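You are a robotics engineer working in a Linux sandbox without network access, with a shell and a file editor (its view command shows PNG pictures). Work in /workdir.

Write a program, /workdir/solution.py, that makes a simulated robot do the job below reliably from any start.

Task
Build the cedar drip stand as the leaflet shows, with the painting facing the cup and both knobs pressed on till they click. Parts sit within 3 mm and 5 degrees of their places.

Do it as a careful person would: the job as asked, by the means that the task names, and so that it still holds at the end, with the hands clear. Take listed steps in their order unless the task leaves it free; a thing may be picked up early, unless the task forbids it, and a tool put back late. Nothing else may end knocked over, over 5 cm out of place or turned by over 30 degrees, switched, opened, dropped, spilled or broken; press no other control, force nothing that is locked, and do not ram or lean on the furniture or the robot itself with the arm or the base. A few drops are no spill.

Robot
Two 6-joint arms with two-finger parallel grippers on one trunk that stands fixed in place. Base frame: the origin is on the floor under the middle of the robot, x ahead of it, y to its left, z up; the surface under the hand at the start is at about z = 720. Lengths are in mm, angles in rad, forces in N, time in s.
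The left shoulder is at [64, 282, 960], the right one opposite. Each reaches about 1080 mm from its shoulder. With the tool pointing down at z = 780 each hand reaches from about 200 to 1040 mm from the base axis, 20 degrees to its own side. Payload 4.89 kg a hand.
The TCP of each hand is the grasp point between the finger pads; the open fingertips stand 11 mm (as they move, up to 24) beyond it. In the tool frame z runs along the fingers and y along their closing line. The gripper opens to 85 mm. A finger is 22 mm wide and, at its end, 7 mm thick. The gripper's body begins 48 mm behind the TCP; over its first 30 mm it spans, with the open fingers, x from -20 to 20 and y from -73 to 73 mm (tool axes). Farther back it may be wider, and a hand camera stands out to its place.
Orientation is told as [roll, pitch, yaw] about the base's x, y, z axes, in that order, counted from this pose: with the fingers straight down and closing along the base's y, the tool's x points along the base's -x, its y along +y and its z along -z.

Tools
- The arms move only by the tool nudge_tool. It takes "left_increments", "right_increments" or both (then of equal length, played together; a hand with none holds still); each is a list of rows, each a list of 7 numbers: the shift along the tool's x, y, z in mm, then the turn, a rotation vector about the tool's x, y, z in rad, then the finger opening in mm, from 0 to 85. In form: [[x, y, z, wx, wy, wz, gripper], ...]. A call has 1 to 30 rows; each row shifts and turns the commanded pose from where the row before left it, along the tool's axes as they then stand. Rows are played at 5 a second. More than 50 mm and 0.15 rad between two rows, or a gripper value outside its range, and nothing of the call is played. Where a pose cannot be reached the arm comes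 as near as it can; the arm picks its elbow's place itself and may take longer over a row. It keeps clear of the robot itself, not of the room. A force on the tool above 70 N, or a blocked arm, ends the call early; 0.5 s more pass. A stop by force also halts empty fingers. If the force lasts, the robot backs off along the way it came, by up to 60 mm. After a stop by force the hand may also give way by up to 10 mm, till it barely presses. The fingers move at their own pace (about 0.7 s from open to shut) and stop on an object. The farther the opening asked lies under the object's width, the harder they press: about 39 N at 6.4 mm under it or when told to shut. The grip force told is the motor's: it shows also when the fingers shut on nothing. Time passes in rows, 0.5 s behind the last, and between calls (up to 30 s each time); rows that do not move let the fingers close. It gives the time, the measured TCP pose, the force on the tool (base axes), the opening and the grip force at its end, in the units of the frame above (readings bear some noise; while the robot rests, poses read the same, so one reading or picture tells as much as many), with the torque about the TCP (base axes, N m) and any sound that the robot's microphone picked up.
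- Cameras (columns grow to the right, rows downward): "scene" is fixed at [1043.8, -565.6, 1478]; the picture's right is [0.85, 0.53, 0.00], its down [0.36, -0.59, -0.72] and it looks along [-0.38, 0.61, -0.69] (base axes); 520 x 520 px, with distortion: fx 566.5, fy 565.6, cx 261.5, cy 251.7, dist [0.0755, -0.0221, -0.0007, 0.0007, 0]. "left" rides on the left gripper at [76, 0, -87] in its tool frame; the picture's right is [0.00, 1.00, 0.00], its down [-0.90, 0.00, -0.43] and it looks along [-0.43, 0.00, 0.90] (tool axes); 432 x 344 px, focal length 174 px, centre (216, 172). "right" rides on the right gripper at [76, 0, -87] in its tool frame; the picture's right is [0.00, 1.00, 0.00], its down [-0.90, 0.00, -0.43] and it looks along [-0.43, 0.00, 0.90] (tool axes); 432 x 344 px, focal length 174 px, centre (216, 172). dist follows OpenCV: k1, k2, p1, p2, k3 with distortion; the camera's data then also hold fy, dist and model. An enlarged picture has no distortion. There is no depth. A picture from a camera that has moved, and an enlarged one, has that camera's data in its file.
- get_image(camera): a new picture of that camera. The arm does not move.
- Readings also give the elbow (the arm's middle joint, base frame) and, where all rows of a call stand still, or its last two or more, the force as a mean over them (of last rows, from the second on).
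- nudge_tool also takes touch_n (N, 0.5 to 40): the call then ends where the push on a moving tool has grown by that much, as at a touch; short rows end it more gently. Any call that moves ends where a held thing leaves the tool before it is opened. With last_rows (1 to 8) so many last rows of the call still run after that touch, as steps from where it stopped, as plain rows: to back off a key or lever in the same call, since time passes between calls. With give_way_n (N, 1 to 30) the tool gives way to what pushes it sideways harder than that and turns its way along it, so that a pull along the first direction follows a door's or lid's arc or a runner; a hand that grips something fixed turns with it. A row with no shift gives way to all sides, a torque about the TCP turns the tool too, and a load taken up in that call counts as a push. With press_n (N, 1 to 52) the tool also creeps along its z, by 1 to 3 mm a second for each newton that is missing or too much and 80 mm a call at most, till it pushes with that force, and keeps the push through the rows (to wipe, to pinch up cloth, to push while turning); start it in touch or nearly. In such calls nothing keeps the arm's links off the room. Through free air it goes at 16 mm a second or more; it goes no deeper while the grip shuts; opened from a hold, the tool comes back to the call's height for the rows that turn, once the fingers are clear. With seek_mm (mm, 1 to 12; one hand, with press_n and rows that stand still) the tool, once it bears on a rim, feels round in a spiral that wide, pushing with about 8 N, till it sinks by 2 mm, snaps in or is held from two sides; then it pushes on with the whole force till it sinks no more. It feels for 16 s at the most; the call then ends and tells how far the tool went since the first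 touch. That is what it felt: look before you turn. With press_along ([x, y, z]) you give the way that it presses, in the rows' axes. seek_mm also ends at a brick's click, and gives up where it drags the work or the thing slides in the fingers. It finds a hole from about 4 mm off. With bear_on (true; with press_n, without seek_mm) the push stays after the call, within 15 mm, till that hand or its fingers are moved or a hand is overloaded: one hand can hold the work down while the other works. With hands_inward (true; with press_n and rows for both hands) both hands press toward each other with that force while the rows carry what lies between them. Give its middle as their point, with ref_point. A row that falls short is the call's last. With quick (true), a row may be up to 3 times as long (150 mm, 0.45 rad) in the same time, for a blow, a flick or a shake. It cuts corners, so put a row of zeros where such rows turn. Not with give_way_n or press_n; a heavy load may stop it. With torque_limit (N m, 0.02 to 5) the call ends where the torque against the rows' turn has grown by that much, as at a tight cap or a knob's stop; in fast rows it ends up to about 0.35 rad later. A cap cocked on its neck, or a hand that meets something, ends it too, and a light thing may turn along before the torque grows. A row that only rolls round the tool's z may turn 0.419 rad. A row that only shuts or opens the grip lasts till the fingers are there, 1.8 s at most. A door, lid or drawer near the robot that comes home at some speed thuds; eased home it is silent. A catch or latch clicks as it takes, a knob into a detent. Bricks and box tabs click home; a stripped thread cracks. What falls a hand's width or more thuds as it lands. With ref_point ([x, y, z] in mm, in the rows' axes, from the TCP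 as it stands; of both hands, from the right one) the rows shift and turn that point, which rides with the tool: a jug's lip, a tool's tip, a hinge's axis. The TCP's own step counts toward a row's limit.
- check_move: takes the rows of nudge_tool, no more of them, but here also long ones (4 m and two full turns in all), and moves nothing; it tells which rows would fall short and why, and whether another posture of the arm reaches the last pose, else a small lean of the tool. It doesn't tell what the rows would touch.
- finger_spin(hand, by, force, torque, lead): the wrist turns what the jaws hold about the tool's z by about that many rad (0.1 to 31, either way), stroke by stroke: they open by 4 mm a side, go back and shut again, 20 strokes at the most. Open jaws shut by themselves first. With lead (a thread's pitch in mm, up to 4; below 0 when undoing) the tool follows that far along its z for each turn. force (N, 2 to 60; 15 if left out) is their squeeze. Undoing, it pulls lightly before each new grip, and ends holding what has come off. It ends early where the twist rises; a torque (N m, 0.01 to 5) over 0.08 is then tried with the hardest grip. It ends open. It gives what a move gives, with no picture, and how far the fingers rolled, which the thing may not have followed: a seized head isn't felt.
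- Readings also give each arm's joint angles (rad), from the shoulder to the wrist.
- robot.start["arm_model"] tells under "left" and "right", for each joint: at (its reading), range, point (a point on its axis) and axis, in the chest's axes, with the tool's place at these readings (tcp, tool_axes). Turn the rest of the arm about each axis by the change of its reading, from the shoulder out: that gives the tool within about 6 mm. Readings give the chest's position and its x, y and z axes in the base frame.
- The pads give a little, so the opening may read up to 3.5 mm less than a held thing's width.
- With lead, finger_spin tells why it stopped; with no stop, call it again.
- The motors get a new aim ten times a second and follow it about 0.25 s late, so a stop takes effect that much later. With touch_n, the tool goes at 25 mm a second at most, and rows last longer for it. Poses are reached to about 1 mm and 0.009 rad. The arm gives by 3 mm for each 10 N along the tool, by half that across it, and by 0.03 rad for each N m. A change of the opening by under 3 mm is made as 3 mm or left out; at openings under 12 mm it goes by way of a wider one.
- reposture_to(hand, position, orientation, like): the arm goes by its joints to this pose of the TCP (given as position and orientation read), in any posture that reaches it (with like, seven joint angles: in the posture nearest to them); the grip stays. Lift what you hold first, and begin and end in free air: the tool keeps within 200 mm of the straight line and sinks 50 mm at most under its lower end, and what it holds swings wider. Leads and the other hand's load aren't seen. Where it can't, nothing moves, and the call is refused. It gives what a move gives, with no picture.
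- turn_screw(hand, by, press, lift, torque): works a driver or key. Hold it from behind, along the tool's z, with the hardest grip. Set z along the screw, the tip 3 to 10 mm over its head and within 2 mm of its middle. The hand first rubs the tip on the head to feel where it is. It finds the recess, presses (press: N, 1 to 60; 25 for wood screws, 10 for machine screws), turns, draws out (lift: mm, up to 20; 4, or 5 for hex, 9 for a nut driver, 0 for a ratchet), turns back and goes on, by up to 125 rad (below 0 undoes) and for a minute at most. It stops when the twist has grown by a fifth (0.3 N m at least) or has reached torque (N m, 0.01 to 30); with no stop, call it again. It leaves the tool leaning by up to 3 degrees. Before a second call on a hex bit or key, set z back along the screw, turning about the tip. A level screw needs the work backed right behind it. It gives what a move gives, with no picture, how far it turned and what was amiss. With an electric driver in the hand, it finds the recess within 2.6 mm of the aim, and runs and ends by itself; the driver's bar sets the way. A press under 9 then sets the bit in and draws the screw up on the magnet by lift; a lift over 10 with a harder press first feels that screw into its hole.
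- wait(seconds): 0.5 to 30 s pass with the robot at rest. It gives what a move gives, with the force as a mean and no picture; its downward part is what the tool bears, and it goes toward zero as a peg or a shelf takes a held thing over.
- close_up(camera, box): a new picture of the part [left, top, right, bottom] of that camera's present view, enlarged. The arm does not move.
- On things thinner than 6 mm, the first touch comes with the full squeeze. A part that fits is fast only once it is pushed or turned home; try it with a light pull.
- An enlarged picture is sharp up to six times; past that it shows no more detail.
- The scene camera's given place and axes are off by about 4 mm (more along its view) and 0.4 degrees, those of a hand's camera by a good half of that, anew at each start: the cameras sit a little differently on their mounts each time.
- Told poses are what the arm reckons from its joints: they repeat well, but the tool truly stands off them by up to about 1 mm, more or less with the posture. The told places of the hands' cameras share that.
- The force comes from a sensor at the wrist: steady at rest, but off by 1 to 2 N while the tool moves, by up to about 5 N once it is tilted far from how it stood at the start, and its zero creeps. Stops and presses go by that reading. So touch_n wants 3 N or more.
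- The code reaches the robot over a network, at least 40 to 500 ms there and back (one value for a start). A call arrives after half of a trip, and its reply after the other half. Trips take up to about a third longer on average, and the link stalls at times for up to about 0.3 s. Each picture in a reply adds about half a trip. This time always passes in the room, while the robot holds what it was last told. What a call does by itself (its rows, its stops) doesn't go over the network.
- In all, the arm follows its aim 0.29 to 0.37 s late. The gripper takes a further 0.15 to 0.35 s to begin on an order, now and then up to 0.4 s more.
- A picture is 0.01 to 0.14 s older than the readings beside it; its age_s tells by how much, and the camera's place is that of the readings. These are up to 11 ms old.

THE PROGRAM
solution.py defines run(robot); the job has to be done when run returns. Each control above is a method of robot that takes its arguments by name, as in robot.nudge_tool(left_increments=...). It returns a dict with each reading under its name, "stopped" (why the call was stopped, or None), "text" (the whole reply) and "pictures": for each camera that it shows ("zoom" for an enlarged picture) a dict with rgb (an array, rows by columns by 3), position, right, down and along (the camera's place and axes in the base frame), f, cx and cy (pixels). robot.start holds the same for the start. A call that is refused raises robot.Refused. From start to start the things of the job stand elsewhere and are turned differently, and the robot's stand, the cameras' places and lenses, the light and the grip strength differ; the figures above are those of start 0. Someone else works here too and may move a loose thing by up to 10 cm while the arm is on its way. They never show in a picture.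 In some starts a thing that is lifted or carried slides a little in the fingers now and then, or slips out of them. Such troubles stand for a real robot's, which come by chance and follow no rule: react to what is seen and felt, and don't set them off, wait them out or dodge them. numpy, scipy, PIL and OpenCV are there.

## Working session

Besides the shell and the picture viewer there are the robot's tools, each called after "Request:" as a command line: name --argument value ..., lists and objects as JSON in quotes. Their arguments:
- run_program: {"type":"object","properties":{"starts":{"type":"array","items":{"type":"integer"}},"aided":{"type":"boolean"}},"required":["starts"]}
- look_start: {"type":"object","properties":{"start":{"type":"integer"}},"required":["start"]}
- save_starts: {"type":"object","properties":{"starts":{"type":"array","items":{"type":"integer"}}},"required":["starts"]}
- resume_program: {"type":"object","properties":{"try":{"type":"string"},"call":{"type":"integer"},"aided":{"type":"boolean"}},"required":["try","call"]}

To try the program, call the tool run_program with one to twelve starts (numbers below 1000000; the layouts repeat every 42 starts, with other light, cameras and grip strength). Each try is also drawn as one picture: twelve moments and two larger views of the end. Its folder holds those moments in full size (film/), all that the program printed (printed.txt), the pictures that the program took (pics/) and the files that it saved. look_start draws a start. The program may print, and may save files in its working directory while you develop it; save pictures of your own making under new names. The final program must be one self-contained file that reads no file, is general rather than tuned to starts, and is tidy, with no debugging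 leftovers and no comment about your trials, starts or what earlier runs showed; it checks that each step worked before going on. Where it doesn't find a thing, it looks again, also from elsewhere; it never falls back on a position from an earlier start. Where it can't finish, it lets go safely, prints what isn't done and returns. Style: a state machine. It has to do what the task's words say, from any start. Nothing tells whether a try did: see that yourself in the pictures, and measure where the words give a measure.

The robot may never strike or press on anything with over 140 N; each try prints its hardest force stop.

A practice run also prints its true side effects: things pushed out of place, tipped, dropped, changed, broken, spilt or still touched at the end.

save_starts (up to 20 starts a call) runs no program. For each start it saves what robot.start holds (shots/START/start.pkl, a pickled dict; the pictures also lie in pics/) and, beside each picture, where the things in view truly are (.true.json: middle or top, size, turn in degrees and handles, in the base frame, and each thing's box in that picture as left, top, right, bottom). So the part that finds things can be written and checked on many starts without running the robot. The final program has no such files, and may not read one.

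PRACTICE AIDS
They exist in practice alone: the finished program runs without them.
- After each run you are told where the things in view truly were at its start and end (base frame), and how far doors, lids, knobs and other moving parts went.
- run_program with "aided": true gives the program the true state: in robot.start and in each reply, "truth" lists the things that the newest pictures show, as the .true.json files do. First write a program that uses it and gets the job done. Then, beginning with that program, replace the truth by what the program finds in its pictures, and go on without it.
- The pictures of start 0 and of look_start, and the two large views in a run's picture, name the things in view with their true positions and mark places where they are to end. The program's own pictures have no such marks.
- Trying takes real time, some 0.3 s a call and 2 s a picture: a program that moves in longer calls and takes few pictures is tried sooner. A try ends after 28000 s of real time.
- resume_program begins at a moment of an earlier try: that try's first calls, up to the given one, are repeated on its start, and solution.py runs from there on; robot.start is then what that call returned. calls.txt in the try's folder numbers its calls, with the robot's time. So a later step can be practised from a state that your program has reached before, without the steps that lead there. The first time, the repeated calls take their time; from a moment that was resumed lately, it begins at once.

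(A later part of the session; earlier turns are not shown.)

```bash
cd /workdir && cat src/40_arm.py && cat dev/debug.py
```

```text
# ---------------------------------------------------------------- the arms

UPPER_ARM, FOREARM, WRIST_SIDE, WRIST_LINK, TOOL_LENGTH = 425.0, 392.0, 134.0, 100.0, 242.0
FULL_OPEN = 85.0
PALM = Solids.box((-20, 20), (-38, 38), (-110, -48))


def fingertip(opening):
    """How far the fingertips stand beyond the TCP."""
    return np.interp(opening, (0, 25, 40, 62, 72, 85), (24.4, 24.4, 22.9, 19.0, 16.0, 11.4))


def bar(a, b, half_width):
    """A link of the fingers between two points of the tool's y-z plane."""
    along = pose(frame(b - a, np.cross(b - a, EX)), a)
    return Solids.box((-half_width, half_width), (-6, 6), (-5, np.linalg.norm(b - a) + 5), along)


def finger_solids(opening):
    """The pads, and the parallel links that carry them."""
    tip, y = fingertip(opening), opening / 2
    swing = np.degrees(np.arcsin((y - 5.4) / 57.2))
    link, inner, outer = about(EX, -swing) @ vec(0, 0, 57.2), vec(0, 12.7, -76.6), vec(0, 30.6, -83.1)
    knuckle = outer + about(EX, 40.5 - swing) @ vec(0, 31.5, -3.8)
    pads = Solids.box((-11, 11), (y, y + 7), (tip - 38, tip)) + Solids.box((-8, 8), (y + 7, y + 13), (tip - 38, tip - 6))
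    links = (bar(inner, inner + link, 19.5) + bar(outer, knuckle, 14) + bar(knuckle, outer + link, 14)
             + Solids.box((-14, 14), (y + 3, y + 26), (tip - 56, tip - 38)))
    return pads + pads.placed(at(0, 0, 0, 180)), links + links.placed(at(0, 0, 0, 180))


def hand_solids(mount):
    """The hand's rigid parts: palm, body, the camera on its stalk and the box opposite."""
    return (PALM + Solids.cylinder(42, (-200, -104))
            + Solids.box((-55, -27), (-15, 15), (-123, -85))
            + Solids.box((-14, 14), (-14, 14), (-28, 0), mount)
            + Solids.box((36, 72), (-8, 8), (-128, -100)))


class Kinematics:
    """One arm, elbow up and wrist down. Joints: swing, shoulder, elbow, pitch, lean, roll."""

    def __init__(self, foot):
        self.foot = np.asarray(foot, float)
        self.side = -np.sign(self.foot[1])

    def joints(self, T, slack=6.0):
        """The joints for a tool pose, or None where it is out of reach by `slack`."""
        z = T[:3, 2]
        wrist = T[:3, 3] - TOOL_LENGTH * z - self.foot
        spread = np.hypot(wrist[0], wrist[1])
        if spread < 2 * WRIST_SIDE:
            return None
        swing = np.arctan2(wrist[1], wrist[0]) - np.arcsin(self.side * WRIST_SIDE / spread)
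        ahead, across = vec(np.cos(swing), np.sin(swing), 0), vec(-np.sin(swing), np.cos(swing), 0)
        lean, pitch = np.arcsin(np.clip(z @ across, -1, 1)), np.arctan2(z @ ahead, -z[2])
        link = np.cos(pitch) * ahead + np.sin(pitch) * EZ
        roll = np.arctan2(T[:3, 1] @ link, -T[:3, 0] @ link)
        r, h = wrist @ ahead - WRIST_LINK * np.cos(pitch), wrist[2] - WRIST_LINK * np.sin(pitch)
        span = np.hypot(r, h)
        if span > UPPER_ARM + FOREARM - slack or span < 200 or abs(lean) > 1.3:
            return None
        if abs(roll) > 3.05 - 0.01 * slack or not -1.3 < pitch < 1.5:
            return None
        elbow = np.arccos(np.clip((span ** 2 - UPPER_ARM ** 2 - FOREARM ** 2) / (2 * UPPER_ARM * FOREARM), -1, 1))
        shoulder = np.arctan2(h, r) + np.arctan2(FOREARM * np.sin(elbow), UPPER_ARM + FOREARM * np.cos(elbow))
        return vec(swing, shoulder, elbow, pitch, lean, roll)

    def spare(self, q):
        """How much farther the arm could stretch."""
        return UPPER_ARM + FOREARM - abs(UPPER_ARM + FOREARM * np.exp(1j * q[2]))

    def chain(self, q):
        """The tool's pose and the arm's links as (start, end, radius)."""
        swing, shoulder, elbow, pitch, lean, roll = q
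        ahead, across = vec(np.cos(swing), np.sin(swing), 0), vec(-np.sin(swing), np.cos(swing), 0)
        inward = self.side * across

        def slope(angle):
            return np.cos(angle) * ahead + np.sin(angle) * EZ

        bend = self.foot + UPPER_ARM * slope(shoulder)
        end = bend + FOREARM * slope(shoulder - elbow)
        knuckle, link = end + WRIST_SIDE * inward, slope(pitch)
        wrist = knuckle + WRIST_LINK * link
        z = np.cos(lean) * slope(pitch - np.pi / 2) + np.sin(lean) * across
        x = -np.cos(roll) * link - np.sin(roll) * np.cross(z, link)
        tool = pose(np.column_stack([x, np.cross(z, x), z]), wrist + TOOL_LENGTH * z)
        links = [(self.foot + 138 * inward, bend + 138 * inward, 62), (bend, end, 50),
                 (end - 20 * inward, knuckle, 48), (knuckle - 25 * link, wrist, 46),
                 (wrist - 25 * z, wrist + 50 * z, 46)]
        return tool, links

    def link_balls(self, q):
        return np.array([[*(a + (b - a) * t), r] for a, b, r in self.chain(q)[1]
                         for t in np.linspace(0, 1, int(np.linalg.norm(b - a) / 40) + 2)])

    def link_solids(self, q):
        solids = Solids()
        for a, b, r in self.chain(q)[1]:
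            along = pose(frame(b - a, vec(0.3, 0.5, 0.8)), a)
            solids += Solids.cylinder(r, (-0.7 * r, np.linalg.norm(b - a) + 0.7 * r), along)
        return solids


def make_pads():
    """The open finger pads in the tool's frame, by which a hand's camera is set right."""
    s = Shape("any", 1.0, 0.65)
    for k in (1, -1):
        s.line((11, k * 44.0, -23), (11, k * 44.0, 5), EX, k * EY)
        s.line((11, k * 49.1, -23), (11, k * 49.1, 5), EX, -k * EY)
        s.line((-10.8, k * 42.5, -23), (-10.8, k * 42.5, 5), -k * EY, EX)
        s.line((-6, k * 42.5, 11.0), (6, k * 42.5, 11.0), -k * EY, -EZ, 0.5)
        s.line((11, k * 44.5, -26.45), (11, k * 48.7, -26.45), EX, EZ, 0.3)
        s.line((9.8, k * 44.5, 9.4), (9.8, k * 48.7, 9.4), EX, -EZ, 0.3)
    s.solid(Solids.box((-11, 11), (-42, 42), (-20, 11)), screen=False)
    return s


PADS = make_pads()


class Arm:
    """One arm with its hand and camera: what it was told, what it reads and what it holds."""

    def __init__(self, robot, name, readings):
        self.robot, self.name, self.readings = robot, name, readings
        foot = vec(*readings["chest position"]) + readings["arm_model"][name]["point"][0]
        self.kinematics = Kinematics(foot)
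        self.aim, self.grip = self.T, FULL_OPEN
        picture = robot.start["pictures"][name]
        self.mount = inv(self.T) @ View(picture).T
        self.focal, self.centre = picture["f"], vec(picture["cx"], picture["cy"])
        self.size = vec(*picture["rgb"].shape[1::-1])
        self.body = hand_solids(self.mount)
        self.body_balls = balls(self.body, 14)
        self.finger_balls = {}
        self.tint, self.calibrated, self.heard_click = np.zeros(2), False, False
        self.park = self.kinematics.joints(pose(DOWN, (450, 1.25 * foot[1], 1190)))

    def reading(self, key):
        return self.readings[f"{self.name}_{key}"]

    @property
    def T(self):
        R = Rotation.from_euler("xyz", self.reading("orientation")).as_matrix() @ DOWN
        return pose(R, self.reading("position"))

    @property
    def opening(self):
        return self.reading("opening")

    @property
    def grips(self):
        """Whether something keeps the fingers from shutting as far as they were told."""
        return self.opening > self.grip + 2.5

    def note(self, reply):
        self.readings.update(reply)
        self.heard_click |= any(sound in str(reply.get("heard")) for sound in ("snap", "click"))
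        return reply

    @property
    def joints(self):
        return self.kinematics.joints(self.aim, -20.0)

    def balls_at(self, opening):
        """Balls that line the pads, and the rest of the hand, with the room that each should keep."""
        key = round(opening)
        if key not in self.finger_balls:
            pads, links = finger_solids(key)
            self.finger_balls[key] = (balls(pads, 3.5) + vec(0, 0, 0, 1.5),
                                      np.vstack([balls(links, 7), self.body_balls]) + vec(0, 0, 0, 3.5))
        return self.finger_balls[key]

    def room(self, q, opening, obstacles, load=np.zeros((0, 4))):
        """The least spare room around the arm, the hand and its load at these joints."""
        hand = moved_balls(self.kinematics.chain(q)[0], np.vstack([*self.balls_at(opening), load]))
        lining = np.vstack([hand, self.kinematics.link_balls(q) + vec(0, 0, 0, 12.0)])
        return obstacles.room(lining)

    def ease(self, poses, opening, obstacles, load=np.zeros((0, 4))):
        """A cost for taking these poses: infinite where one is out of reach or collides."""
        joints = [self.kinematics.joints(T, 10.0) for T in poses]
        if any(q is None for q in joints) or np.ptp([q[5] for q in joints]) > 2:
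            return np.inf
        room = 10.0
        for q in joints:
            room = min(room, self.room(q, opening, obstacles, load))
            if room < 0:
                return np.inf
        return (10.0 - room) / 12 + max(40 - min(map(self.kinematics.spare, joints)), 0) / 80

    def solids_at(self, q, opening):
        pads, links = finger_solids(opening)
        return (pads + links + self.body).placed(self.kinematics.chain(q)[0]) + self.kinematics.link_solids(q)

    def solids(self, own_view=False):
        """The arm as it stands; for its own camera, only what lies before the lens."""
        if not own_view:
            return self.solids_at(self.joints, self.opening)
        pads, links = finger_solids(self.opening)
        return (pads + links + PALM).placed(self.T)

    def play(self, poses, grip=None, step=45.0, angle=0.13, **options):
        """Move through the poses in straight lines; returns the last reply."""
        self.grip = self.grip if grip is None else float(np.clip(grip, 0, FULL_OPEN))
        track = [self.aim]
        for goal in poses:
            start = track[-1]
            distance, degrees = gap(start, goal)
            n = int(np.ceil(max(distance / step, rad(degrees) / angle, 1e-9)))
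            track += [blend(start, goal, (i + 1) / n) for i in range(n)]
        for first in range(0, len(track) - 1, 30):
            piece = track[first:first + 31]
            steps = [inv(a) @ b for a, b in zip(piece, piece[1:])]
            rows = [[*map(float, s[:3, 3]), *map(float, turn_of(s[:3, :3])), self.grip] for s in steps]
            reply = self.note(self.robot.nudge_tool(**{f"{self.name}_increments": rows}, **options))
            self.aim = piece[-1]
            if reply["stopped"]:
                between = [blend(a, b, t) for a, b in zip(piece, piece[1:]) for t in np.linspace(0, 1, 11)]
                self.aim = min(between, key=lambda T: np.dot(gap(T, self.T), (1, 2)))
                break
        distance, degrees = gap(self.aim, self.T)
        if {"press_n", "give_way_n"} & set(options) or distance > 12 or degrees > 4:
            self.aim = self.T
        elif not options:
            self.aim = blend(self.aim, self.T, 0.3)
        return reply

    def reach(self, T, tolerance=0.3):
        """Come to the pose closely, trying again where the joints' steps leave an error."""
        self.play([T])
        for _ in range(5):
            error = T[:3, 3] - self.T[:3, 3]
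            if np.hypot(error[0], error[1]) < tolerance:
                break
            self.play([pose(T[:3, :3] @ turn(RANDOM.normal(size=3) * 0.001), self.aim[:3, 3] + 0.6 * error)])

    def set_fingers(self, opening):
        return self.play([self.aim], opening)

    def sees(self, point):
        """Whether the point lies well within the camera's picture."""
        local = apply(inv(self.T @ self.mount), point)
        return (abs(local[:2]) * self.focal < 0.45 * self.size * local[2]).all()

    def window(self, points, border):
        """The box of the camera's picture that holds the points."""
        local = apply(inv(self.T @ self.mount), points)
        pixels = self.centre + self.focal * local[:, :2] / np.maximum(local[:, 2:], 20)
        return enclosing_box(pixels, self.size, border * self.focal / max(np.median(local[:, 2]), 50))

    def picture(self, points=None, border=8.0):
        """A picture of the whole view, or one enlarged around the points."""
        if points is None:
            picture = self.robot.get_image(camera=self.name)["pictures"][self.name]
        else:
            picture = self.robot.close_up(camera=self.name, box=self.window(points, border))["pictures"]["zoom"]
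        view = View(picture, self.tint)
        view.T, view.screens = self.T @ self.mount, self.solids(own_view=True)
        return view

    def calibrate(self):
        """Find where the camera truly sits, from the open fingers that it sees."""
        views = [self.picture(apply(self.T, list(itertools.product((-11, 11), (42 * k, 50 * k), (-26, 12)))), 7)
                 for k in (1, -1)]
        for view in views:
            view.T, view.screens = self.mount, Solids()
        found = fit(PADS, np.eye(4), views, 5.0, 0.3, pivot=self.mount[:3, 3], tries=4000)
        self.calibrated = found.good
        if self.calibrated:
            self.mount = inv(found.T) @ self.mount


def enclosing_box(pixels, size, border):
    """A box of the picture's proportions around the pixels, for six times at the most."""
    low, high = np.clip(pixels.min(0) - border, 0, size), np.clip(pixels.max(0) + border, 0, size)
    half = size / 2 * np.clip(((high - low) / size).max(), 1 / 6, 1)
    middle = np.clip((low + high) / 2, half, size - half)
    return [round(float(x), 1) for x in (*(middle - half), *(middle + half))]


# ======================================================= development wrapper
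import pickle, time, os, traceback, sys
np.set_printoptions(suppress=True, precision=2, linewidth=200)
DEV = dict(n=0, calls=0, log=open('log.txt', 'w'), fits=0)
import builtins
def L(*a): builtins.print(*a, file=DEV['log'], flush=True)
_print = builtins.print
def print(*a, **k):
    if str(a[0]).startswith('DEV'): L('  ', *a)
    else: _print(*a, **k)
def _show(T): return 'None' if T is None else f'{T[:3,3].round(1)} yaw {yaw_of(T):.1f} z {T[:3,2].round(3)}'
def _pack(v): return dict(rgb=v.rgb.astype(np.uint8), T=v.T.copy(), f=v.f, centre=v.centre, screens=(v.screens.poses, v.screens.halves, v.screens.radii), tint=getattr(v, 'tint', (0, 0)))
_balance = View.balance
def balance(self, tint):
    self.tint = np.add(getattr(self, 'tint', (0, 0)), tint); _balance(self, tint)
View.balance = balance
_sfit = Subject.fit
def sfit(self, views, shift, angle, pivot, starts=None):
    t = time.process_time(); f = _sfit(self, views, shift, angle, pivot, starts); DEV['fits'] += 1
    name = next((k for k, v in KINDS.items() if v.shape is self.shape), 'stand')
    d = inv(self.T) @ f.T
    L(f'   fit#{DEV["fits"]} {name} views {len(views)} share {f.share:.2f} n {f.count} moved {apply(d, pivot) - pivot} {np.degrees(turn_of(d[:3,:3]))} {time.process_time()-t:.1f}s')
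    sh = self.shape
    pickle.dump(dict(name=name, views=[_pack(v) for v in views], T=self.T, found=f.T, share=f.share, shift=shift, angle=angle, pivot=pivot, starts=starts,
                     screens=(self.screens.poses, self.screens.halves, self.screens.radii),
                     shape=None if name != 'stand' else (sh.samples, sh.lathes, (sh.solids.poses, sh.solids.halves, sh.solids.radii), (sh.screens.poses, sh.screens.halves, sh.screens.radii))),
                open(f'fit{DEV["fits"]:03d}.pkl', 'wb'))
    return f
Subject.fit = sfit
_survey = Lookout.survey
def survey(self, *a, **k):
    _survey(self, *a, **k); DEV['n'] += 1
    pickle.dump([_pack(v) for v in self.overview], open(f'survey{DEV["n"]}.pkl', 'wb'))
Lookout.survey = survey
class Spy:
    def __init__(s, r): s.r = r; s.start = r.start; s.Refused = r.Refused
    def __getattr__(s, k):
        def call(**kw):
            DEV['calls'] += 1; out = getattr(s.r, k)(**kw)
            if k not in ('close_up', 'get_image'):
                h = 'left' if 'left_increments' in kw else 'right'; rows = kw.get(h + '_increments', [])
                opts = {a: b for a, b in kw.items() if 'incr' not in a and 'along' not in a}
                extra = {a: b for a, b in out.items() if 'sound' in a or 'hear' in a}
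                L(f'  {DEV["calls"]} t={out.get("clock")} {k[:5]} {h[0]} n={len(rows)} {opts or ""} p={np.array(out[h+"_position"])} F={np.array(out[h+"_ft_force"])} o={out[h+"_opening"]} {(out["stopped"] or "")[:110]} {extra or ""}')
                tail = [l for l in out['text'].split('\n') if 'short' in l or 'could not' in l]
                if tail: L('      TEXT', tail)
            return out
        return call
def _snapshot(b):
    be = b.bench; S = lambda s: (s.poses, s.halves, s.radii)
    return dict(parts=[(p.T, p.done, p.seat) for p in be.parts], names=[p.name for p in be.parts], fixtures=S(be.fixtures), bounds=S(be.bounds), middle=be.middle, trays=be.trays, bare=be.bare_wood, site=be.site,
                arms=[(a.mount, a.tint, a.aim, a.grip, a.calibrated) for a in be.arms], table=b.lookout.table, start={k: v for k, v in be.arms[0].robot.start.items() if k != 'truth'}, calls=DEV['calls'])
def _restore(b, s):
    be = b.bench
    be.parts[:] = [p for p in be.parts if p.name in s.get('names', [p.name])]
    for p, (T, done, seat) in zip(be.parts, s['parts']): p.T, p.done, p.seat = T, done, seat
    be.fixtures, be.bounds, be.middle, be.trays, be.bare_wood, be.site = Solids(*s['fixtures']), Solids(*s['bounds']), s['middle'], s['trays'], s['bare'], s['site']
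    b.lookout.table = s['table']; b.plan = Plan(be.arms[0], None, None, 0, False)
    for a, v in zip(be.arms, s['arms']): a.mount, a.tint, a.aim, a.grip, a.calibrated = v
def _wrap(name):
    f = getattr(Builder, name)
    def g(self):
        L(f'== {name} [{self.part.name if self.part else ""}] call {DEV["calls"]} cpu {time.process_time():.0f}')
        if name == 'next_step':
            pickle.dump(_snapshot(self), open(f'snap{DEV["calls"]}.pkl', 'wb'))
            if STOP_AFTER and any(p.done and p.name == STOP_AFTER for p in self.bench.parts): return None
        try: out = f(self)
        except Setback as e: L('!! SETBACK', e); raise
        if name == 'start':
            for p in self.bench.parts: L('   ', p.name, _show(p.T))
            L('    site', _show(self.bench.site))
        if name == 'locate': L('    at', _show(self.part.T))
        if name == 'choose_way' and self.plan:
            p = self.plan; L(f'    plan {p.arm.name} cost {p.cost:.2f} final {p.final} mating {p.mating} grasp {p.grasp.T[:3,3].round()} z {p.grasp.T[:3,2].round(2)} x {p.grasp.T[:3,0].round(2)} goal {_show(p.goal)}')
        return out
    setattr(Builder, name, g)
for _n in STATES: 
    if hasattr(Builder, _n): _wrap(_n)
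def run(robot):
    spy = Spy(robot)
    if RESUME:
        s = pickle.load(open(RESUME, 'rb')); now = dict(robot.start); spy.start = s['start']; DEV['calls'] = s['calls']
        b = Builder(spy); b.bench.arms[0].note(robot.wait(seconds=0.5)); DEV['calls'] += 1; _restore(b, s); b.start, real = b.next_step, b.start
    else: b = Builder(spy)
    try: b.run()
    except Exception: L(traceback.format_exc()); print(traceback.format_exc()[-600:])
    L('END calls', DEV['calls'], 'cpu', time.process_time())
```

```bash
cd /workdir && cat src/10_geometry.py src/20_shapes.py
```

```text
"""Builds the cedar drip stand: base, posts, panel, cup, top board, knobs, sock.

Every part is found by fitting its shape to the edges in the pictures. Grasps and
paths are picked with a model of the arms and of what stands on the table. A state
machine takes the leaflet's steps in order and checks each one before the next.
Poses are 4x4 matrices in the robot's base frame; lengths are in mm.
"""
import contextlib
import itertools

import cv2
import numpy as np
from scipy import ndimage
from scipy.sparse import csgraph
from scipy.spatial.transform import Rotation

EX, EY, EZ = np.eye(3)
DOWN = np.diag([-1.0, 1.0, -1.0])
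HANDS = ("left", "right")
RANDOM = np.random.default_rng(0)
rad = np.radians


class Setback(Exception):
    """A step did not go as it should; the state machine decides what follows."""


# ---------------------------------------------------------------- poses

def vec(*values):
    return np.array(values, float)


def unit(v):
    return v / np.maximum(np.linalg.norm(v, axis=-1, keepdims=True), 1e-9)


def turn(rotvec):
    return cv2.Rodrigues(np.asarray(rotvec, float))[0]


def turn_of(R):
    return Rotation.from_matrix(R).as_rotvec()


def about(axis, degrees):
    return turn(axis * rad(degrees))


def pose(R=None, p=(0, 0, 0)):
    T = np.eye(4)
    if R is not None:
        T[:3, :3] = R
    T[:3, 3] = p
    return T


def at(x, y, z, yaw=0.0):
    return pose(about(EZ, yaw), (x, y, z))


def inv(T):
    return pose(T[:3, :3].T, -T[:3, :3].T @ T[:3, 3])


def apply(T, points):
    return np.asarray(points, float) @ T[:3, :3].T + T[:3, 3]


def shifted(T, by):
    return pose(T[:3, :3], T[:3, 3] + by)


def raised(T, height):
    return shifted(T, EZ * height)


def backed(T, distance):
    return shifted(T, -T[:3, 2] * distance)


def frame(z, y):
    """The rotation with this z axis whose y axis is nearest to the given one."""
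    z = unit(np.asarray(z, float))
    x = unit(np.cross(y, z))
    return np.column_stack([x, np.cross(z, x), z])


def blend(A, B, share):
    R = A[:3, :3] @ turn(share * turn_of(A[:3, :3].T @ B[:3, :3]))
    return pose(R, A[:3, 3] + share * (B[:3, 3] - A[:3, 3]))


def gap(A, B):
    """Distance in mm and angle in degrees between two poses."""
    angle = np.linalg.norm(turn_of(A[:3, :3].T @ B[:3, :3]))
    return np.linalg.norm(A[:3, 3] - B[:3, 3]), np.degrees(angle)


def yaw_of(T):
    return np.degrees(np.arctan2(T[1, 0], T[0, 0]))


def tilt_of(T):
    return np.degrees(np.arccos(np.clip(T[2, 2], -1, 1)))


def wrap(degrees):
    return (degrees + 180.0) % 360.0 - 180.0


class Solids:
    """Boxes with rounded edges; a cylinder is a box that is rounded all round."""

    def __init__(self, poses=(), halves=(), radii=()):
        self.poses = np.array(poses, float).reshape(-1, 4, 4)
        self.halves = np.array(halves, float).reshape(-1, 3)
        self.radii = np.array(radii, float).reshape(-1)

    @staticmethod
    def box(x, y, z, T=np.eye(4), radius=0.0):
        low, high = np.array([x, y, z], float).T
        return Solids([T @ pose(p=(low + high) / 2)], [abs(high - low) / 2], [radius])

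    @staticmethod
    def cylinder(radius, z, T=np.eye(4)):
        return Solids.box((-radius, radius), (-radius, radius), z, T, radius)

    def __add__(self, other):
        return Solids(np.concatenate([self.poses, other.poses]),
                      np.concatenate([self.halves, other.halves]),
                      np.concatenate([self.radii, other.radii]))

    def placed(self, T):
        return Solids(T @ self.poses, self.halves, self.radii)

    def local(self, points):
        offsets = np.einsum("bi,bij->bj", self.poses[:, :3, 3], self.poses[:, :3, :3])
        return points @ self.poses[:, :3, :3] - offsets[:, None]

    def grown(self, by):
        return Solids(self.poses, self.halves + by, self.radii + by * (self.radii > 0))

    def distances(self, points):
        """Signed distances from each solid (rows) to each point (columns)."""
        d = abs(self.local(points)) - self.halves[:, None]
        r = self.radii[:, None]
        u, v, w = d[..., 0] + r, d[..., 1] + r, d[..., 2]
        side = np.sqrt(np.maximum(u, 0) ** 2 + np.maximum(v, 0) ** 2) + np.minimum(np.maximum(u, v), 0) - r
        return np.sqrt(np.maximum(side, 0) ** 2 + np.maximum(w, 0) ** 2) + np.minimum(np.maximum(side, w), 0)

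    def room(self, lining):
        """The least gap between the solids and these balls, as far as it is under 60 mm."""
        rough = self.distances(lining[::8, :3]) - lining[::8, 3]
        near = rough.min(1) < 160
        close = Solids(self.poses[near], self.halves[near], self.radii[near])
        return (close.distances(lining[:, :3]) - lining[:, 3]).min(initial=60.0)

    def hide(self, eye, points, grow=0.0):
        """Which of the points the solids hide from the eye."""
        if not len(self.radii) or not len(points):
            return np.zeros(len(points), bool)
        start = self.local(eye[None])
        way = self.local(points) - start
        way[abs(way) < 1e-6] = 1e-6
        half = np.maximum(self.halves + grow, 0.05)[:, None]
        a, b = (-half - start) / way, (half - start) / way
        enter, leave = np.minimum(a, b).max(2), np.maximum(a, b).min(2)
        round_ = self.radii > 0
        if round_.any():
            s, w = start[round_, :, :2], way[round_, :, :2]
            ww, sw = (w * w).sum(2), (s * w).sum(2)
            room = sw * sw - ww * ((s * s).sum(2) - half[round_, :, 0] ** 2)
            root = np.sqrt(np.maximum(room, 0))
            enter[round_] = np.maximum(enter[round_], (-sw - root) / ww)
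            leave[round_] = np.minimum(leave[round_], (-sw + root) / ww)
        return ((enter < leave) & (enter < 1) & (leave > 0)).any(0)


def balls(solids, size):
    """Balls (x, y, z, radius) of about this radius that line the solids."""
    found = []
    for T, half, radius in zip(solids.poses, solids.halves, solids.radii):
        r = min(size, half.min())
        ticks = [np.linspace(r - h, h - r, int(np.ceil(2 * (h - r) / (1.6 * size))) + 1) for h in half]
        grid = np.array(list(itertools.product(*ticks)))
        grid = grid[(abs(grid) > half - r - 1e-6).any(1)]
        if radius:
            spread = np.maximum(np.hypot(grid[:, 0], grid[:, 1]), 1e-6)
            grid[:, :2] *= (abs(grid[:, :2]).max(1) / spread)[:, None]
        found.append(np.column_stack([apply(T, grid), np.full(len(grid), r)]))
    return np.concatenate(found)


def moved_balls(T, B):
    return np.column_stack([apply(T, B[:, :3]), B[:, 3]])


# ---------------------------------------------------------------- shapes

class Shape:
    """A thing's edges, for the pictures, and its solids, for occlusion and clearance.

    An edge sample holds a point, its tangent, the normal of the face that it borders
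    and the direction from the edge into that face. At least the share `least` of the
    samples has to show in a picture for the thing to count as seen.
    """

    def __init__(self, material, step, least=0.42):
        self.material, self.step, self.least = material, step, least
        self.samples = np.zeros((0, 4, 3))
        self.lathes = []
        self.solids = Solids()
        self.screens = Solids()

    def add(self, points, tangents, normals, inwards):
        parts = np.broadcast_arrays(points, tangents, normals, inwards)
        self.samples = np.concatenate([self.samples, np.stack(parts, 1)])

    def line(self, a, b, normal, inward, step=None):
        a, b = np.asarray(a, float), np.asarray(b, float)
        n = max(2, int(np.linalg.norm(b - a) / (step or self.step)))
        self.add(a + np.outer((np.arange(n) + 0.7) / (n + 0.4), b - a), unit(b - a), normal, inward)

    def face(self, corners, normal, hole=False, step=None, end_step=None):
        corners = np.asarray(corners, float)
        for a, b in zip(corners, np.roll(corners, -1, 0)):
            inward = unit(np.cross(normal, b - a))
            if (inward @ (corners.mean(0) - a) < 0) != hole:
                inward = -inward
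            self.line(a, b, normal, inward, end_step if end_step and a[2] == b[2] else step)

    def rectangle(self, x, y, z, normal=EZ, **options):
        corners = [(x[0], y[0], z), (x[1], y[0], z), (x[1], y[1], z), (x[0], y[1], z)]
        self.face(corners, normal, **options)

    def block(self, x, y, z, bevel=0.0, without=(), solid=True, **options):
        """A box; `without` names faces to leave out, as (axis, side)."""
        spans = np.array([x, y, z], float) + vec(bevel, -bevel)
        for axis, side in itertools.product(range(3), range(2)):
            if (axis, side) not in without:
                corners = np.full((4, 3), spans[axis, side])
                corners[:, (axis + 1) % 3] = spans[(axis + 1) % 3, [0, 1, 1, 0]]
                corners[:, (axis + 2) % 3] = spans[(axis + 2) % 3, [0, 0, 1, 1]]
                self.face(corners, np.eye(3)[axis] * (2 * side - 1), **options)
        if solid:
            self.solid(Solids.box(x, y, z))

    def circle(self, radius, z, normal, inward, T=np.eye(4), step=None):
        """A circle about T's z axis; normal and inward are given as (radial, axial)."""
        n = max(12, int(2 * np.pi * radius / (step or self.step)))
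        angles = np.arange(n) * 2 * np.pi / n
        out = np.column_stack([np.cos(angles), np.sin(angles), np.zeros(n)]) @ T[:3, :3].T
        axis = T[:3, 2]
        self.add(T[:3, 3] + radius * out + z * axis, np.cross(axis, out),
                 unit(normal[0] * out + normal[1] * axis), unit(inward[0] * out + inward[1] * axis))

    def lathe(self, profile, T=np.eye(4), step=None):
        """A turned surface, from (radius, z) points that run upward; it shows its contour."""
        profile = np.asarray(profile, float)
        rows = []
        for a, b in zip(profile, profile[1:]):
            n = max(1, int(round(np.linalg.norm(b - a) / (step or self.step))))
            along = unit(b - a)
            rows += [[*(a + (b - a) * (i + 0.5) / n), along[1], -along[0]] for i in range(n)]
        self.lathes.append((T, np.array(rows)))

    def solid(self, solids, screen=True):
        self.solids += solids
        if screen:
            self.screens += solids

    def join(self, other, T):
        """Add another shape's edges and solids, placed at T."""
        samples = other.samples @ T[:3, :3].T
        samples[:, 0] += T[:3, 3]
        self.samples = np.concatenate([self.samples, samples])
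        self.lathes += [(T @ own, rows) for own, rows in other.lathes]
        self.solids += other.solids.placed(T)
        self.screens += other.screens.placed(T)

    def contours(self, eye):
        found = []
        for T, rows in self.lathes:
            e = apply(inv(T), eye)
            r, z, nr, nz = rows.T
            cosine = (nr * r + nz * (z - e[2])) / (nr * np.hypot(e[0], e[1]) + 1e-9)
            keep = abs(cosine) < 0.98
            for side in (1, -1):
                angle = np.arctan2(e[1], e[0]) + side * np.arccos(cosine[keep])
                out = np.column_stack([np.cos(angle), np.sin(angle), 0 * angle])
                points = out * r[keep, None] + np.outer(z[keep], EZ)
                normals = out * nr[keep, None] + np.outer(nz[keep], EZ)
                sight = unit(e - points)
                rest = np.stack([np.cross(sight, normals), sight, -normals], 1) @ T[:3, :3].T
                found.append(np.concatenate([apply(T, points)[:, None], rest], 1))
        return found

    def outline(self, eye):
        """The edge samples that can be seen from the eye, given in the shape's own frame."""
        samples = np.concatenate([self.samples] + self.contours(eye))
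        samples = samples[(unit(eye - samples[:, 0]) * samples[:, 2]).sum(1) > 0.07]
        return samples[~self.screens.hide(eye, samples[:, 0] + 0.3 * samples[:, 3], -0.8)]


POST_X, POST_Y, CUP_Y = 62.0, 20.0, -24.0
BASE_HEIGHT, RING_HEIGHT, RING_RADIUS = 20.0, 4.0, 31.0
POST_LENGTH, TENON_LENGTH, PIN_LENGTH = 160.0, 18.5, 27.0
TOP_THICKNESS, SOCK_HOLE_RADIUS = 14.0, 33.0
PANEL_HEIGHT, CUP_HEIGHT, SOCK_DEPTH = 120.0, 58.0, 78.0
KNOB_HEIGHT, BALL_RADIUS = 32.0, 11.7
TABLE, TRAY_HEIGHT, HOLDER_HEIGHT = 720.0, 8.0, 90.0
HANDLE = pose(frame(-EY, EZ), (0, 0, 7))
SHEET = pose(about(EY, -30.0))


def make_base():
    """Origin in the middle of the top face; the mortises lie toward +y, the back."""
    s = Shape("cedar", 4.0)
    s.block((-85, 85), (-70, 70), (-BASE_HEIGHT, 0), without=[(2, 0)])
    for x in (-POST_X, POST_X):
        s.rectangle((x - 7.4, x + 7.4), (POST_Y - 12.4, POST_Y + 12.4), 0, hole=True, step=1.5)
    ring = at(0, CUP_Y, 0)
    s.circle(RING_RADIUS, RING_HEIGHT, (0, 1), (-1, 0), ring)
    s.circle(RING_RADIUS - 4.4, RING_HEIGHT, (0, 1), (1, 0), ring)
    s.solid(Solids.cylinder(RING_RADIUS, (0, RING_HEIGHT), ring), screen=False)
    return s


def make_post():
    """Origin in the middle of the lower shoulder, z up to the pin, the groove toward +x."""
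    s = Shape("cedar", 5.0)
    body, tip = (0, POST_LENGTH), POST_LENGTH + PIN_LENGTH
    s.block((-12, 6), (-20, 20), body, bevel=0.3, end_step=1.5, without=[(0, 1)])
    s.block((6, 12), (-20, -4), body, bevel=0.3, end_step=1.5, without=[(0, 0)])
    s.block((6, 12), (4, 20), body, bevel=0.3, end_step=1.5, without=[(0, 0)])
    s.block((-7, 7), (-12, 12), (1.7 - TENON_LENGTH, 0), step=1.2, without=[(2, 1), (2, 0)], solid=False)
    s.rectangle((-5.3, 5.3), (-10.3, 10.3), -TENON_LENGTH, -EZ, step=1.5)
    s.solid(Solids.box((-7, 7), (-12, 12), (-TENON_LENGTH, 0)))
    s.lathe([(5, POST_LENGTH), (5, tip - 1.7)], step=1.2)
    s.circle(3.3, tip, (0, 1), (-1, 0), step=1.2)
    s.circle(5, tip - 1.7, (1, 1), (-1, 1), step=1.2)
    s.solid(Solids.cylinder(5, (POST_LENGTH, tip)))
    return s


def make_panel():
    """Origin in the middle of the lower edge; the painting with its border faces -y."""
    s = Shape("any", 3.0, 0.55)
    s.block((-55, 55), (-3, 3), (0, PANEL_HEIGHT), bevel=0.15)
    for inset in (3.8, 5.3):
        x, low, high = 55 - inset, inset, PANEL_HEIGHT - inset
        s.face([(-x, -3, low), (x, -3, low), (x, -3, high), (-x, -3, high)], -EY, step=6.0)
    return s


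def make_cup():
    """Origin in the middle of the foot."""
    s = Shape("any", 2.0, 0.65)
    s.lathe([(24.9, 3.5), (27.6, CUP_HEIGHT - 2)])
    s.circle(28.4, CUP_HEIGHT, (0.5, 1), (-1, 0))
    s.circle(25.1, CUP_HEIGHT, (0, 1), (1, 0))
    s.circle(24.7, 2.3, (1, -0.05), (0, 1))
    s.solid(Solids.cylinder(26, (0, CUP_HEIGHT / 2)) + Solids.cylinder(28, (CUP_HEIGHT / 2, CUP_HEIGHT)), False)
    return s


def make_top():
    """Origin in the middle of the underside; the pin holes lie toward +y."""
    s = Shape("cedar", 4.0)
    z, r = (0, TOP_THICKNESS), SOCK_HOLE_RADIUS
    s.block((-85, 85), (-70, 70), z, solid=False)
    for level, up in zip(z, (-1, 1)):
        s.circle(r - 0.1, level, (0, up), (1, 0), at(0, CUP_Y, 0), 3.0)
        for x in (-POST_X, POST_X):
            s.circle(5.2, level, (0, up), (1, 0), at(x, POST_Y, 0), 1.0)
    s.solid(Solids.box((-85, -r), (-70, 70), z) + Solids.box((r, 85), (-70, 70), z)
            + Solids.box((-r, r), (CUP_Y + r, 70), z) + Solids.box((-r, r), (-70, CUP_Y - r), z))
    return s


def make_knob():
    """Origin in the mouth of the bore, z toward the ball."""
    s = Shape("dim", 1.0, 0.58)
    angles = rad(np.arange(-25, 90, 5.0))
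    s.lathe([(10.9, 0), (10.9, 14)])
    s.lathe(np.column_stack([BALL_RADIUS * np.cos(angles), KNOB_HEIGHT + BALL_RADIUS * (np.sin(angles) - 1)]))
    s.circle(10.9, 0, (1, 0), (0, 1))
    s.circle(10.9, 0, (0, -1), (-1, 0))
    s.circle(4.9, 0, (0, -1), (1, 0))
    s.circle(10.9, 14, (1, 0), (0, -1), step=1.5)
    s.solid(Solids.cylinder(12, (0, KNOB_HEIGHT)), screen=False)
    s.screens += Solids.cylinder(11, (0, 25))
    return s


def make_sock():
    """Origin under the middle of the ring, the handle toward -y."""
    s = Shape("any", 2.0, 0.5)
    s.circle(28, 4.2, (0, 1), (1, 0))
    s.circle(37.9, 3.2, (1, 1), (-1, 0))
    s.circle(37.9, 1.5, (0.2, -1), (-1, 0))
    s.lathe([(8, -75), (13.4, -65), (17.4, -55), (29, -4)], step=3.0)
    s.lathe([(7, 50), (7, 85)], HANDLE, 0.8)
    s.circle(6, 88.3, (1, 0), (0, -1), HANDLE, 1.0)
    s.solid(Solids.cylinder(38, (0, 6)) + Solids.cylinder(7, (46, 88), HANDLE) + Solids.cylinder(28, (-26, 0))
            + Solids.cylinder(22, (-52, -26)) + Solids.cylinder(15, (-SOCK_DEPTH, -52)), screen=False)
    s.screens += Solids.cylinder(37, (1, 4.2)) + Solids.cylinder(23, (-28, 1)) + Solids.cylinder(17, (-55, -28))
    return s


def make_tray():
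    """Origin in the middle of the top face; the lip is at the -x end."""
    s = Shape("grey", 8.0, 0.35)
    s.block((-155, 155), (-120, 120), (-TRAY_HEIGHT, 0), without=[(2, 0), (0, 0)])
    s.block((-155, -147), (-120, 120), (0, 22), without=[(2, 0)])
    return s


def make_leaflet():
    """Origin in the middle of the sheet's foot; it faces +x and leans back on its prop."""
    s = Shape("any", 8.0)
    s.face(apply(SHEET, [(0, -210, 0), (0, 210, 0), (0, 210, 302), (0, -210, 302)]), SHEET[:3, 0])
    s.solid(Solids.box((-4, 5), (-210, 210), (0, 304), SHEET))
    s.solid(Solids.box((-195, -70), (-210, 210), (0, 130)), screen=False)
    return s


def make_bowl():
    """The white collecting cup, which is only to be kept clear of."""
    s = Shape("any", 4.0, 0.55)
    s.circle(50, 50, (0, 1), (-1, 0))
    s.solid(Solids.cylinder(52, (0, 50)))
    return s


BASE, POST, PANEL, CUP = make_base(), make_post(), make_panel(), make_cup()
TOP, KNOB, SOCK = make_top(), make_knob(), make_sock()
TRAY, LEAFLET, BOWL = make_tray(), make_leaflet(), make_bowl()
```

```bash
cd /workdir && cat src/30_vision.py
```

```text
# ---------------------------------------------------------------- pictures

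EDGE_WEIGHTS = vec(1.0, 1.2, 0.5)


def ramp(x, low, high):
    return np.clip((x - low) / (high - low), 0, 1)


class View:
    """One undistorted picture with its camera's pose and what hides things from it."""

    def __init__(self, picture, tint=(0.0, 0.0)):
        self.T = pose(frame(picture["along"], picture["down"]), picture["position"])
        self.f, self.centre = picture["f"], vec(picture["cx"], picture["cy"])
        self.rgb = np.asarray(picture["rgb"], np.float32)
        self.size = vec(self.rgb.shape[1], self.rgb.shape[0])
        self.screens = Solids()
        smooth = cv2.GaussianBlur(self.rgb, (0, 0), 0.8)
        r, g, b = np.log(smooth + 6).transpose(2, 0, 1)
        self.light = smooth.mean(2)
        self.warmth, self.yellow = r - g, g - b
        self.balance(tint)
        layers = np.dstack([np.log(self.light + 15), self.redness, self.warmth])
        slope = np.sqrt(sum(g ** 2 for g in np.gradient(layers, axis=(0, 1))) @ EDGE_WEIGHTS / 2)
        self.grain = np.minimum(cv2.medianBlur(np.uint8(np.minimum(slope * 2000, 255)), 17) / np.float32(2000), 0.035)

    def balance(self, tint):
        """Take a colour cast out."""
        self.warmth, self.yellow = self.warmth - float(tint[0]), self.yellow - float(tint[1])
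        self.redness = self.warmth - 0.8 * self.yellow
        self.masks = {}

    @property
    def eye(self):
        return self.T[:3, 3]

    def project(self, points):
        """Pixels and depths of points."""
        local = apply(inv(self.T), points)
        depth = np.maximum(local[..., 2], 1.0)
        return self.centre - 0.5 + self.f * local[..., :2] / depth[..., None], depth

    def shows(self, points, margin=4, grow=2.0):
        pixels, depth = self.project(points)
        inside = ((pixels > margin) & (pixels < self.size - 1 - margin)).all(1) & (depth > 30)
        inside[inside] = ~self.screens.hide(self.eye, points[inside], grow)
        return inside

    def material(self, name):
        """How much each pixel looks like the material, from 0 to 1."""
        if name not in self.masks:
            if name == "cedar":
                mask = ramp(self.redness, 0.07, 0.17) * ramp(self.warmth, 0.3, 0.42)
            elif name == "dark":
                mask = ramp(self.redness, 0.03, 0.13) * ramp(self.light, 125, 85)
            elif name == "dim":
                mask = np.maximum(self.material("dark"), ramp(self.light, 55, 40))
            elif name == "grey":
                mask = ramp(self.warmth + self.yellow, 0.85, 0.68) * ramp(self.light, 25, 45)
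            elif name == "enamel":
                mask = 0.7 * ramp(self.warmth + self.yellow, 0.25, -0.1) + 0.3 * ramp(self.yellow, 0.45, 0.33)
            elif name == "pale":
                shine = self.light / np.percentile(self.light[self.material("wood") > 0.3], 60)
                mask = np.maximum(ramp(self.warmth, 0.42, 0.35) * ramp(shine, 0.9, 1.5),
                                  ramp(self.warmth, 0.24, 0.17) * ramp(shine, 0.3, 0.6))
            elif name == "wood":
                mask = ramp(self.yellow, 0.3, 0.4) * ramp(self.redness, 0.16, 0.1)
            else:
                mask = np.ones_like(self.light)
            self.masks[name] = mask.astype(np.float32)
        return self.masks[name]


def sample(image, pixels):
    """The image's values at an array of pixels with two leading axes."""
    pixels = pixels.astype(np.float32)
    return cv2.remap(image, pixels[..., 0], pixels[..., 1], cv2.INTER_LINEAR, borderMode=cv2.BORDER_REPLICATE)


class Traces:
    """A view's edge strength along the normals of a shape's edges, around one pose."""

    def __init__(self, shape, T, view, reach, pivot, screens):
        samples = shape.outline(apply(inv(T), view.eye))
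        points = apply(T, samples[:, 0])
        keep = view.shows(points) & ~screens.hide(view.eye, points, -0.8)
        self.samples, points = samples[keep], points[keep]
        self.count = len(points)
        if self.count < 4:
            self.count = 0
            return
        tangents, inwards = (self.samples[:, k] @ T[:3, :3].T for k in (1, 3))
        pixels, depth = view.project(points)
        along = unit(view.project(points + 0.1 * tangents)[0] - pixels)
        across = along[:, ::-1] * vec(1, -1)
        into = view.project(points + 0.1 * inwards)[0] - pixels
        across *= np.where((across * into).sum(1) < 0, -1, 1)[:, None]
        self.pixels, self.across, self.scale = pixels, across, view.f / depth
        pull = np.column_stack([across, -((pixels + 0.5 - view.centre) * across).sum(1) / view.f])
        pull = pull @ inv(view.T)[:3, :3] @ T[:3, :3] * self.scale[:, None]
        self.slopes = np.hstack([pull, np.cross(self.samples[:, 0] - pivot, pull)])
        self.half = int(np.clip(reach * np.median(self.scale), 3, 60)) + 4
        steps = np.arange(-self.half, self.half + 1.0)
        grid = pixels[:, None] + across[:, None] * steps[:, None]
        layers = np.dstack([view.light, view.redness, view.warmth, view.material(shape.material)])
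        trace = sum(sample(layers, grid + k * along[:, None]) for k in (-1.5, 0, 1.5)) / 3
        change = np.gradient(trace[..., :3], axis=1)
        change[..., 0] /= ndimage.uniform_filter1d(trace[..., 0], 9, axis=1) + 15
        self.strength = np.sqrt(change ** 2 @ EDGE_WEIGHTS)
        inside = np.maximum(np.roll(trace[..., 3], -2, 1), np.roll(trace[..., 3], -3, 1))
        peak = (self.strength >= np.roll(self.strength, 1, 1)) & (self.strength > np.roll(self.strength, -1, 1))
        peak[:, :2] = peak[:, -3:] = False
        self.peaks = peak * ramp(self.strength - 1.2 * sample(view.grain, grid), 0.003, 0.025) * (0.15 + 0.85 * inside)
        self.peaks *= 0.7 + 0.3 * ramp(self.strength, 0.03, 0.12)
        before, after = np.roll(self.strength, 1, 1), np.roll(self.strength, -1, 1)
        bend = np.minimum(before + after - 2 * self.strength, -1e-6)
        self.places = steps + np.clip(0.5 * (before - after) / bend, -0.5, 0.5)

    def support(self, moves, width):
        """For each small move of the shape, how much edge lies under its samples."""
        steps = np.arange(-self.half, self.half + 1.0)
        field = np.zeros_like(self.peaks)
        spread = max(width * np.median(self.scale), 0.8)
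        for k in range(-int(2 * spread), int(2 * spread) + 1):
            near = abs(steps - k) <= self.half
            field = np.maximum(field, np.roll(self.peaks, k, 1) * near * np.exp(-0.5 * (k / spread) ** 2))
        index = np.clip(np.rint(moves @ self.slopes.T).astype(int) + self.half, 0, 2 * self.half)
        return field[np.arange(self.count), index].sum(1)

    def match(self, move, width):
        """For each sample the offset of its likeliest edge, in pixels, and a weight."""
        spread = np.maximum(width * self.scale, 0.9)[:, None]
        miss = (self.places - (self.slopes @ move)[:, None]) / spread
        weights = self.peaks / (1 + miss ** 2) ** 2
        best = np.arange(self.count), weights.argmax(1)
        return self.places[best], weights[best]


class Fit:
    """A fitted pose, with the share and the number of edge samples that agree."""

    def __init__(self, T, share=0.0, count=0, least=1.0):
        self.T, self.share, self.count = T, share, count
        self.good = share >= least and count >= 20

    def worth(self):
        """Agreeing samples less those that disagree, to choose between fits."""
        return self.count * (self.share - 0.38)


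def nudged(T, move, pivot):
    R = turn(move[3:])
    return T @ pose(R, move[:3] + pivot - R @ pivot)


def fit(shape, T, views, shift, angle, screens=Solids(), pivot=None, tries=1200):
    """Fit the shape's pose to the views, starting from T.

    `shift` (mm) and `angle` (degrees) tell how far off T may be along and about the
    shape's own axes; a 3x3 `shift` or `angle` gives other axes as its columns.
    """
    centres = shape.solids.poses[:, :3, 3]
    pivot = centres[0] if pivot is None else np.asarray(pivot, float)
    basis = np.zeros((6, 6))
    for k, spread in ((0, shift), (3, rad(angle))):
        basis[k:k + 3, k:k + 3] = spread if np.ndim(spread) == 2 else np.eye(3) * spread
    extent = np.linalg.norm(shape.samples[:, 0] - pivot, axis=1).max()
    reach = 1.3 * np.hypot(np.linalg.norm(basis[:3], axis=0).max(),
                           extent * np.linalg.norm(basis[3:], axis=0).max())
    state, result = np.zeros(6), Fit(T)
    for stage, width in enumerate((max(reach / 6, 0.5), max(reach / 14, 0.35), 0.3, 0.2)):
        now = nudged(T, basis @ state, pivot)
        traces = [Traces(shape, now, v, max(reach / 3 ** stage, 1.5), pivot, screens) for v in views]
        traces = [t for t in traces if t.count]
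        if not traces:
            return Fit(T)
        step = np.zeros(6)
        if stage < 2 and tries:
            for scatter in (0.55 / 3 ** stage, 0.2 / 3 ** stage):
                steps = step + RANDOM.normal(size=(tries, 6)) * scatter * RANDOM.uniform(0.2, 1.2, (tries, 1))
                steps[0] = step
                score = sum(t.support(steps @ basis.T, width) for t in traces)
                step = steps[np.argmax(score * (1 - 0.02 * ((state + steps) ** 2).sum(1)))]
        for _ in range(8):
            A, b = np.eye(6) * 4.0, -4.0 * state
            for t in traces:
                offsets, weights = t.match(basis @ step, width)
                J = t.slopes @ basis
                weights = weights / (1.0 + (0.5 * t.scale) ** 2)
                A, b = A + J.T @ (J * weights[:, None]), b + J.T @ (weights * offsets)
            step = np.linalg.solve(A, b)
        state = state + step
        agreement = np.concatenate([t.match(basis @ step, 0.6)[1] for t in traces])
        share = np.minimum(agreement / 0.5, 1).mean()
        result = Fit(nudged(T, basis @ state, pivot), share, len(agreement), shape.least)
    return result


class Subject:
    """A shape in the pose where it is thought to be, with all else that may hide it."""

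    def __init__(self, shape, T, screens):
        self.shape, self.T, self.screens = shape, T, screens

    def visible(self, eye, centre, radius):
        """The points of its edges, around the centre, that show from the eye."""
        points = apply(self.T, self.shape.outline(apply(inv(self.T), eye))[:, 0])
        points = points[np.linalg.norm(points - centre, axis=1) < radius]
        return points[~self.screens.hide(eye, points, -0.8)]

    def fit(self, views, shift, angle, pivot, starts=None):
        """The fit, from one or several starting poses, that explains the most of what is seen."""
        fits = [fit(self.shape, T, views, shift, angle, self.screens, pivot, 800) for T in starts or [self.T]]
        fits = sorted(fits, key=lambda f: -f.worth())[:5]
        if starts:
            fits = [fit(self.shape, f.T, views, np.multiply(shift, 0.3), np.multiply(angle, 0.3), self.screens, pivot, 400)
                    for f in fits]
        return max(fits, key=Fit.worth)


CELL = 4.0
GRID = np.stack(np.meshgrid(np.arange(300, 1164, CELL), np.arange(-760, 704, CELL)), -1)
CELLS = GRID.reshape(-1, 2)


def colour_cast(views):
    """How far the table's wood is off its true colour in these views."""
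    points = np.insert(GRID[60:-60:3, 40:160:3].reshape(-1, 2), 2, TABLE, 1)
    colours = np.vstack([sample(np.dstack([v.warmth, v.yellow, v.material("wood")]),
                                v.project(points[v.shows(points)])[0][None])[0] for v in views])
    wood = colours[colours[:, 2] > 0.5, :2]
    return np.median(wood, 0) - vec(0.44, 0.54) if len(wood) > 100 else np.zeros(2)


def level_map(views, material, z, screens=Solids()):
    """For each cell of the grid at this height, how well all views agree on the material."""
    points = np.insert(GRID, 2, z, -1)
    coarse = points[::2, ::2].reshape(-1, 3)
    total, count = np.zeros(GRID.shape[:2]), np.zeros(GRID.shape[:2])
    for view in views:
        seen = view.shows(coarse)
        seen[seen] = ~screens.hide(view.eye, coarse[seen])
        seen = seen.reshape(len(GRID) // 2, -1).repeat(2, 0).repeat(2, 1)
        total += seen * np.log(sample(view.material(material), view.project(points)[0]) + 0.08)
        count += seen
    return np.where(count > 0, np.exp(total / np.maximum(count, 1)) - 0.08, 0).astype(np.float32)


def footprints(field, solids, rest, yaws, region, count):
    """The best (score, pose) at which the solids, lying as `rest`, match a level map."""
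    lying = solids.placed(rest)
    half = int((np.hypot(*lying.poses[:, :2, 3].T) + np.linalg.norm(lying.halves, axis=1)).max() / CELL) + 4
    ticks = np.arange(-half, half + 1) * CELL
    points = np.insert(np.stack(np.meshgrid(ticks, ticks), -1).reshape(-1, 2), 2, 0.0, 1)
    inside = lying.hide(vec(0, 0, 1e5), points).reshape(len(ticks), -1)
    around = ndimage.binary_dilation(inside, iterations=4) & ~ndimage.binary_dilation(inside)
    kernel = (inside / inside.sum() - around / around.sum()).astype(np.float32)
    turned = [cv2.warpAffine(kernel, cv2.getRotationMatrix2D((half, half), -yaw, 1), kernel.shape) for yaw in yaws]
    scores = np.array([cv2.filter2D(field, -1, k) * region for k in turned])
    highest = np.array([cv2.dilate(layer, np.ones((7, 7))) for layer in scores])
    highest = np.maximum(highest, np.maximum(np.roll(highest, 1, 0), np.roll(highest, -1, 0)))
    peaks = np.argwhere((scores == highest) & (scores > 0.08))
    peaks = peaks[np.argsort(-scores[tuple(peaks.T)])[:count]]
    return [(scores[k, i, j], at(*GRID[i, j], 0, yaws[k]) @ rest) for k, i, j in peaks]


def blobs(field, inner, outer, region, count):
    """The best (score, place) at which a level map has a round patch with nothing like it around."""
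    ticks = np.arange(-outer - 12, outer + 13, CELL)
    offsets = ticks + 1j * ticks[:, None]
    ring = (abs(offsets) >= outer) & (abs(offsets) <= outer + 12)
    masks = [abs(offsets) <= inner] + [ring & (np.angle(offsets, True) % 360 // 60 == k) for k in range(6)]
    inside, *around = (cv2.filter2D(field, -1, np.float32(mask / mask.sum())) for mask in masks)
    scores = (inside - 0.6 * np.mean(around, 0) - 0.4 * np.max(around, 0)) * region
    peaks = np.argwhere((scores == cv2.dilate(scores, np.ones((7, 7)))) & (scores > 0.05))
    return [(scores[i, j], GRID[i, j]) for i, j in sorted(peaks, key=lambda peak: -scores[tuple(peak)])[:count]]


def thickest(views, material, near):
    """The point, close to the given one, around which the views show the most of the material."""
    offsets = np.array(list(itertools.product(np.arange(-15, 16, 1.5), repeat=3)))
    score = -(offsets ** 2).sum(1) / 4000
    for view in views:
        blurred = cv2.GaussianBlur(view.material(material), (0, 0), 7 * view.f / view.project(near)[1])
        score = score + sample(blurred, view.project(near + offsets)[0][None])[0]
    return near + offsets[score.argmax()]
```

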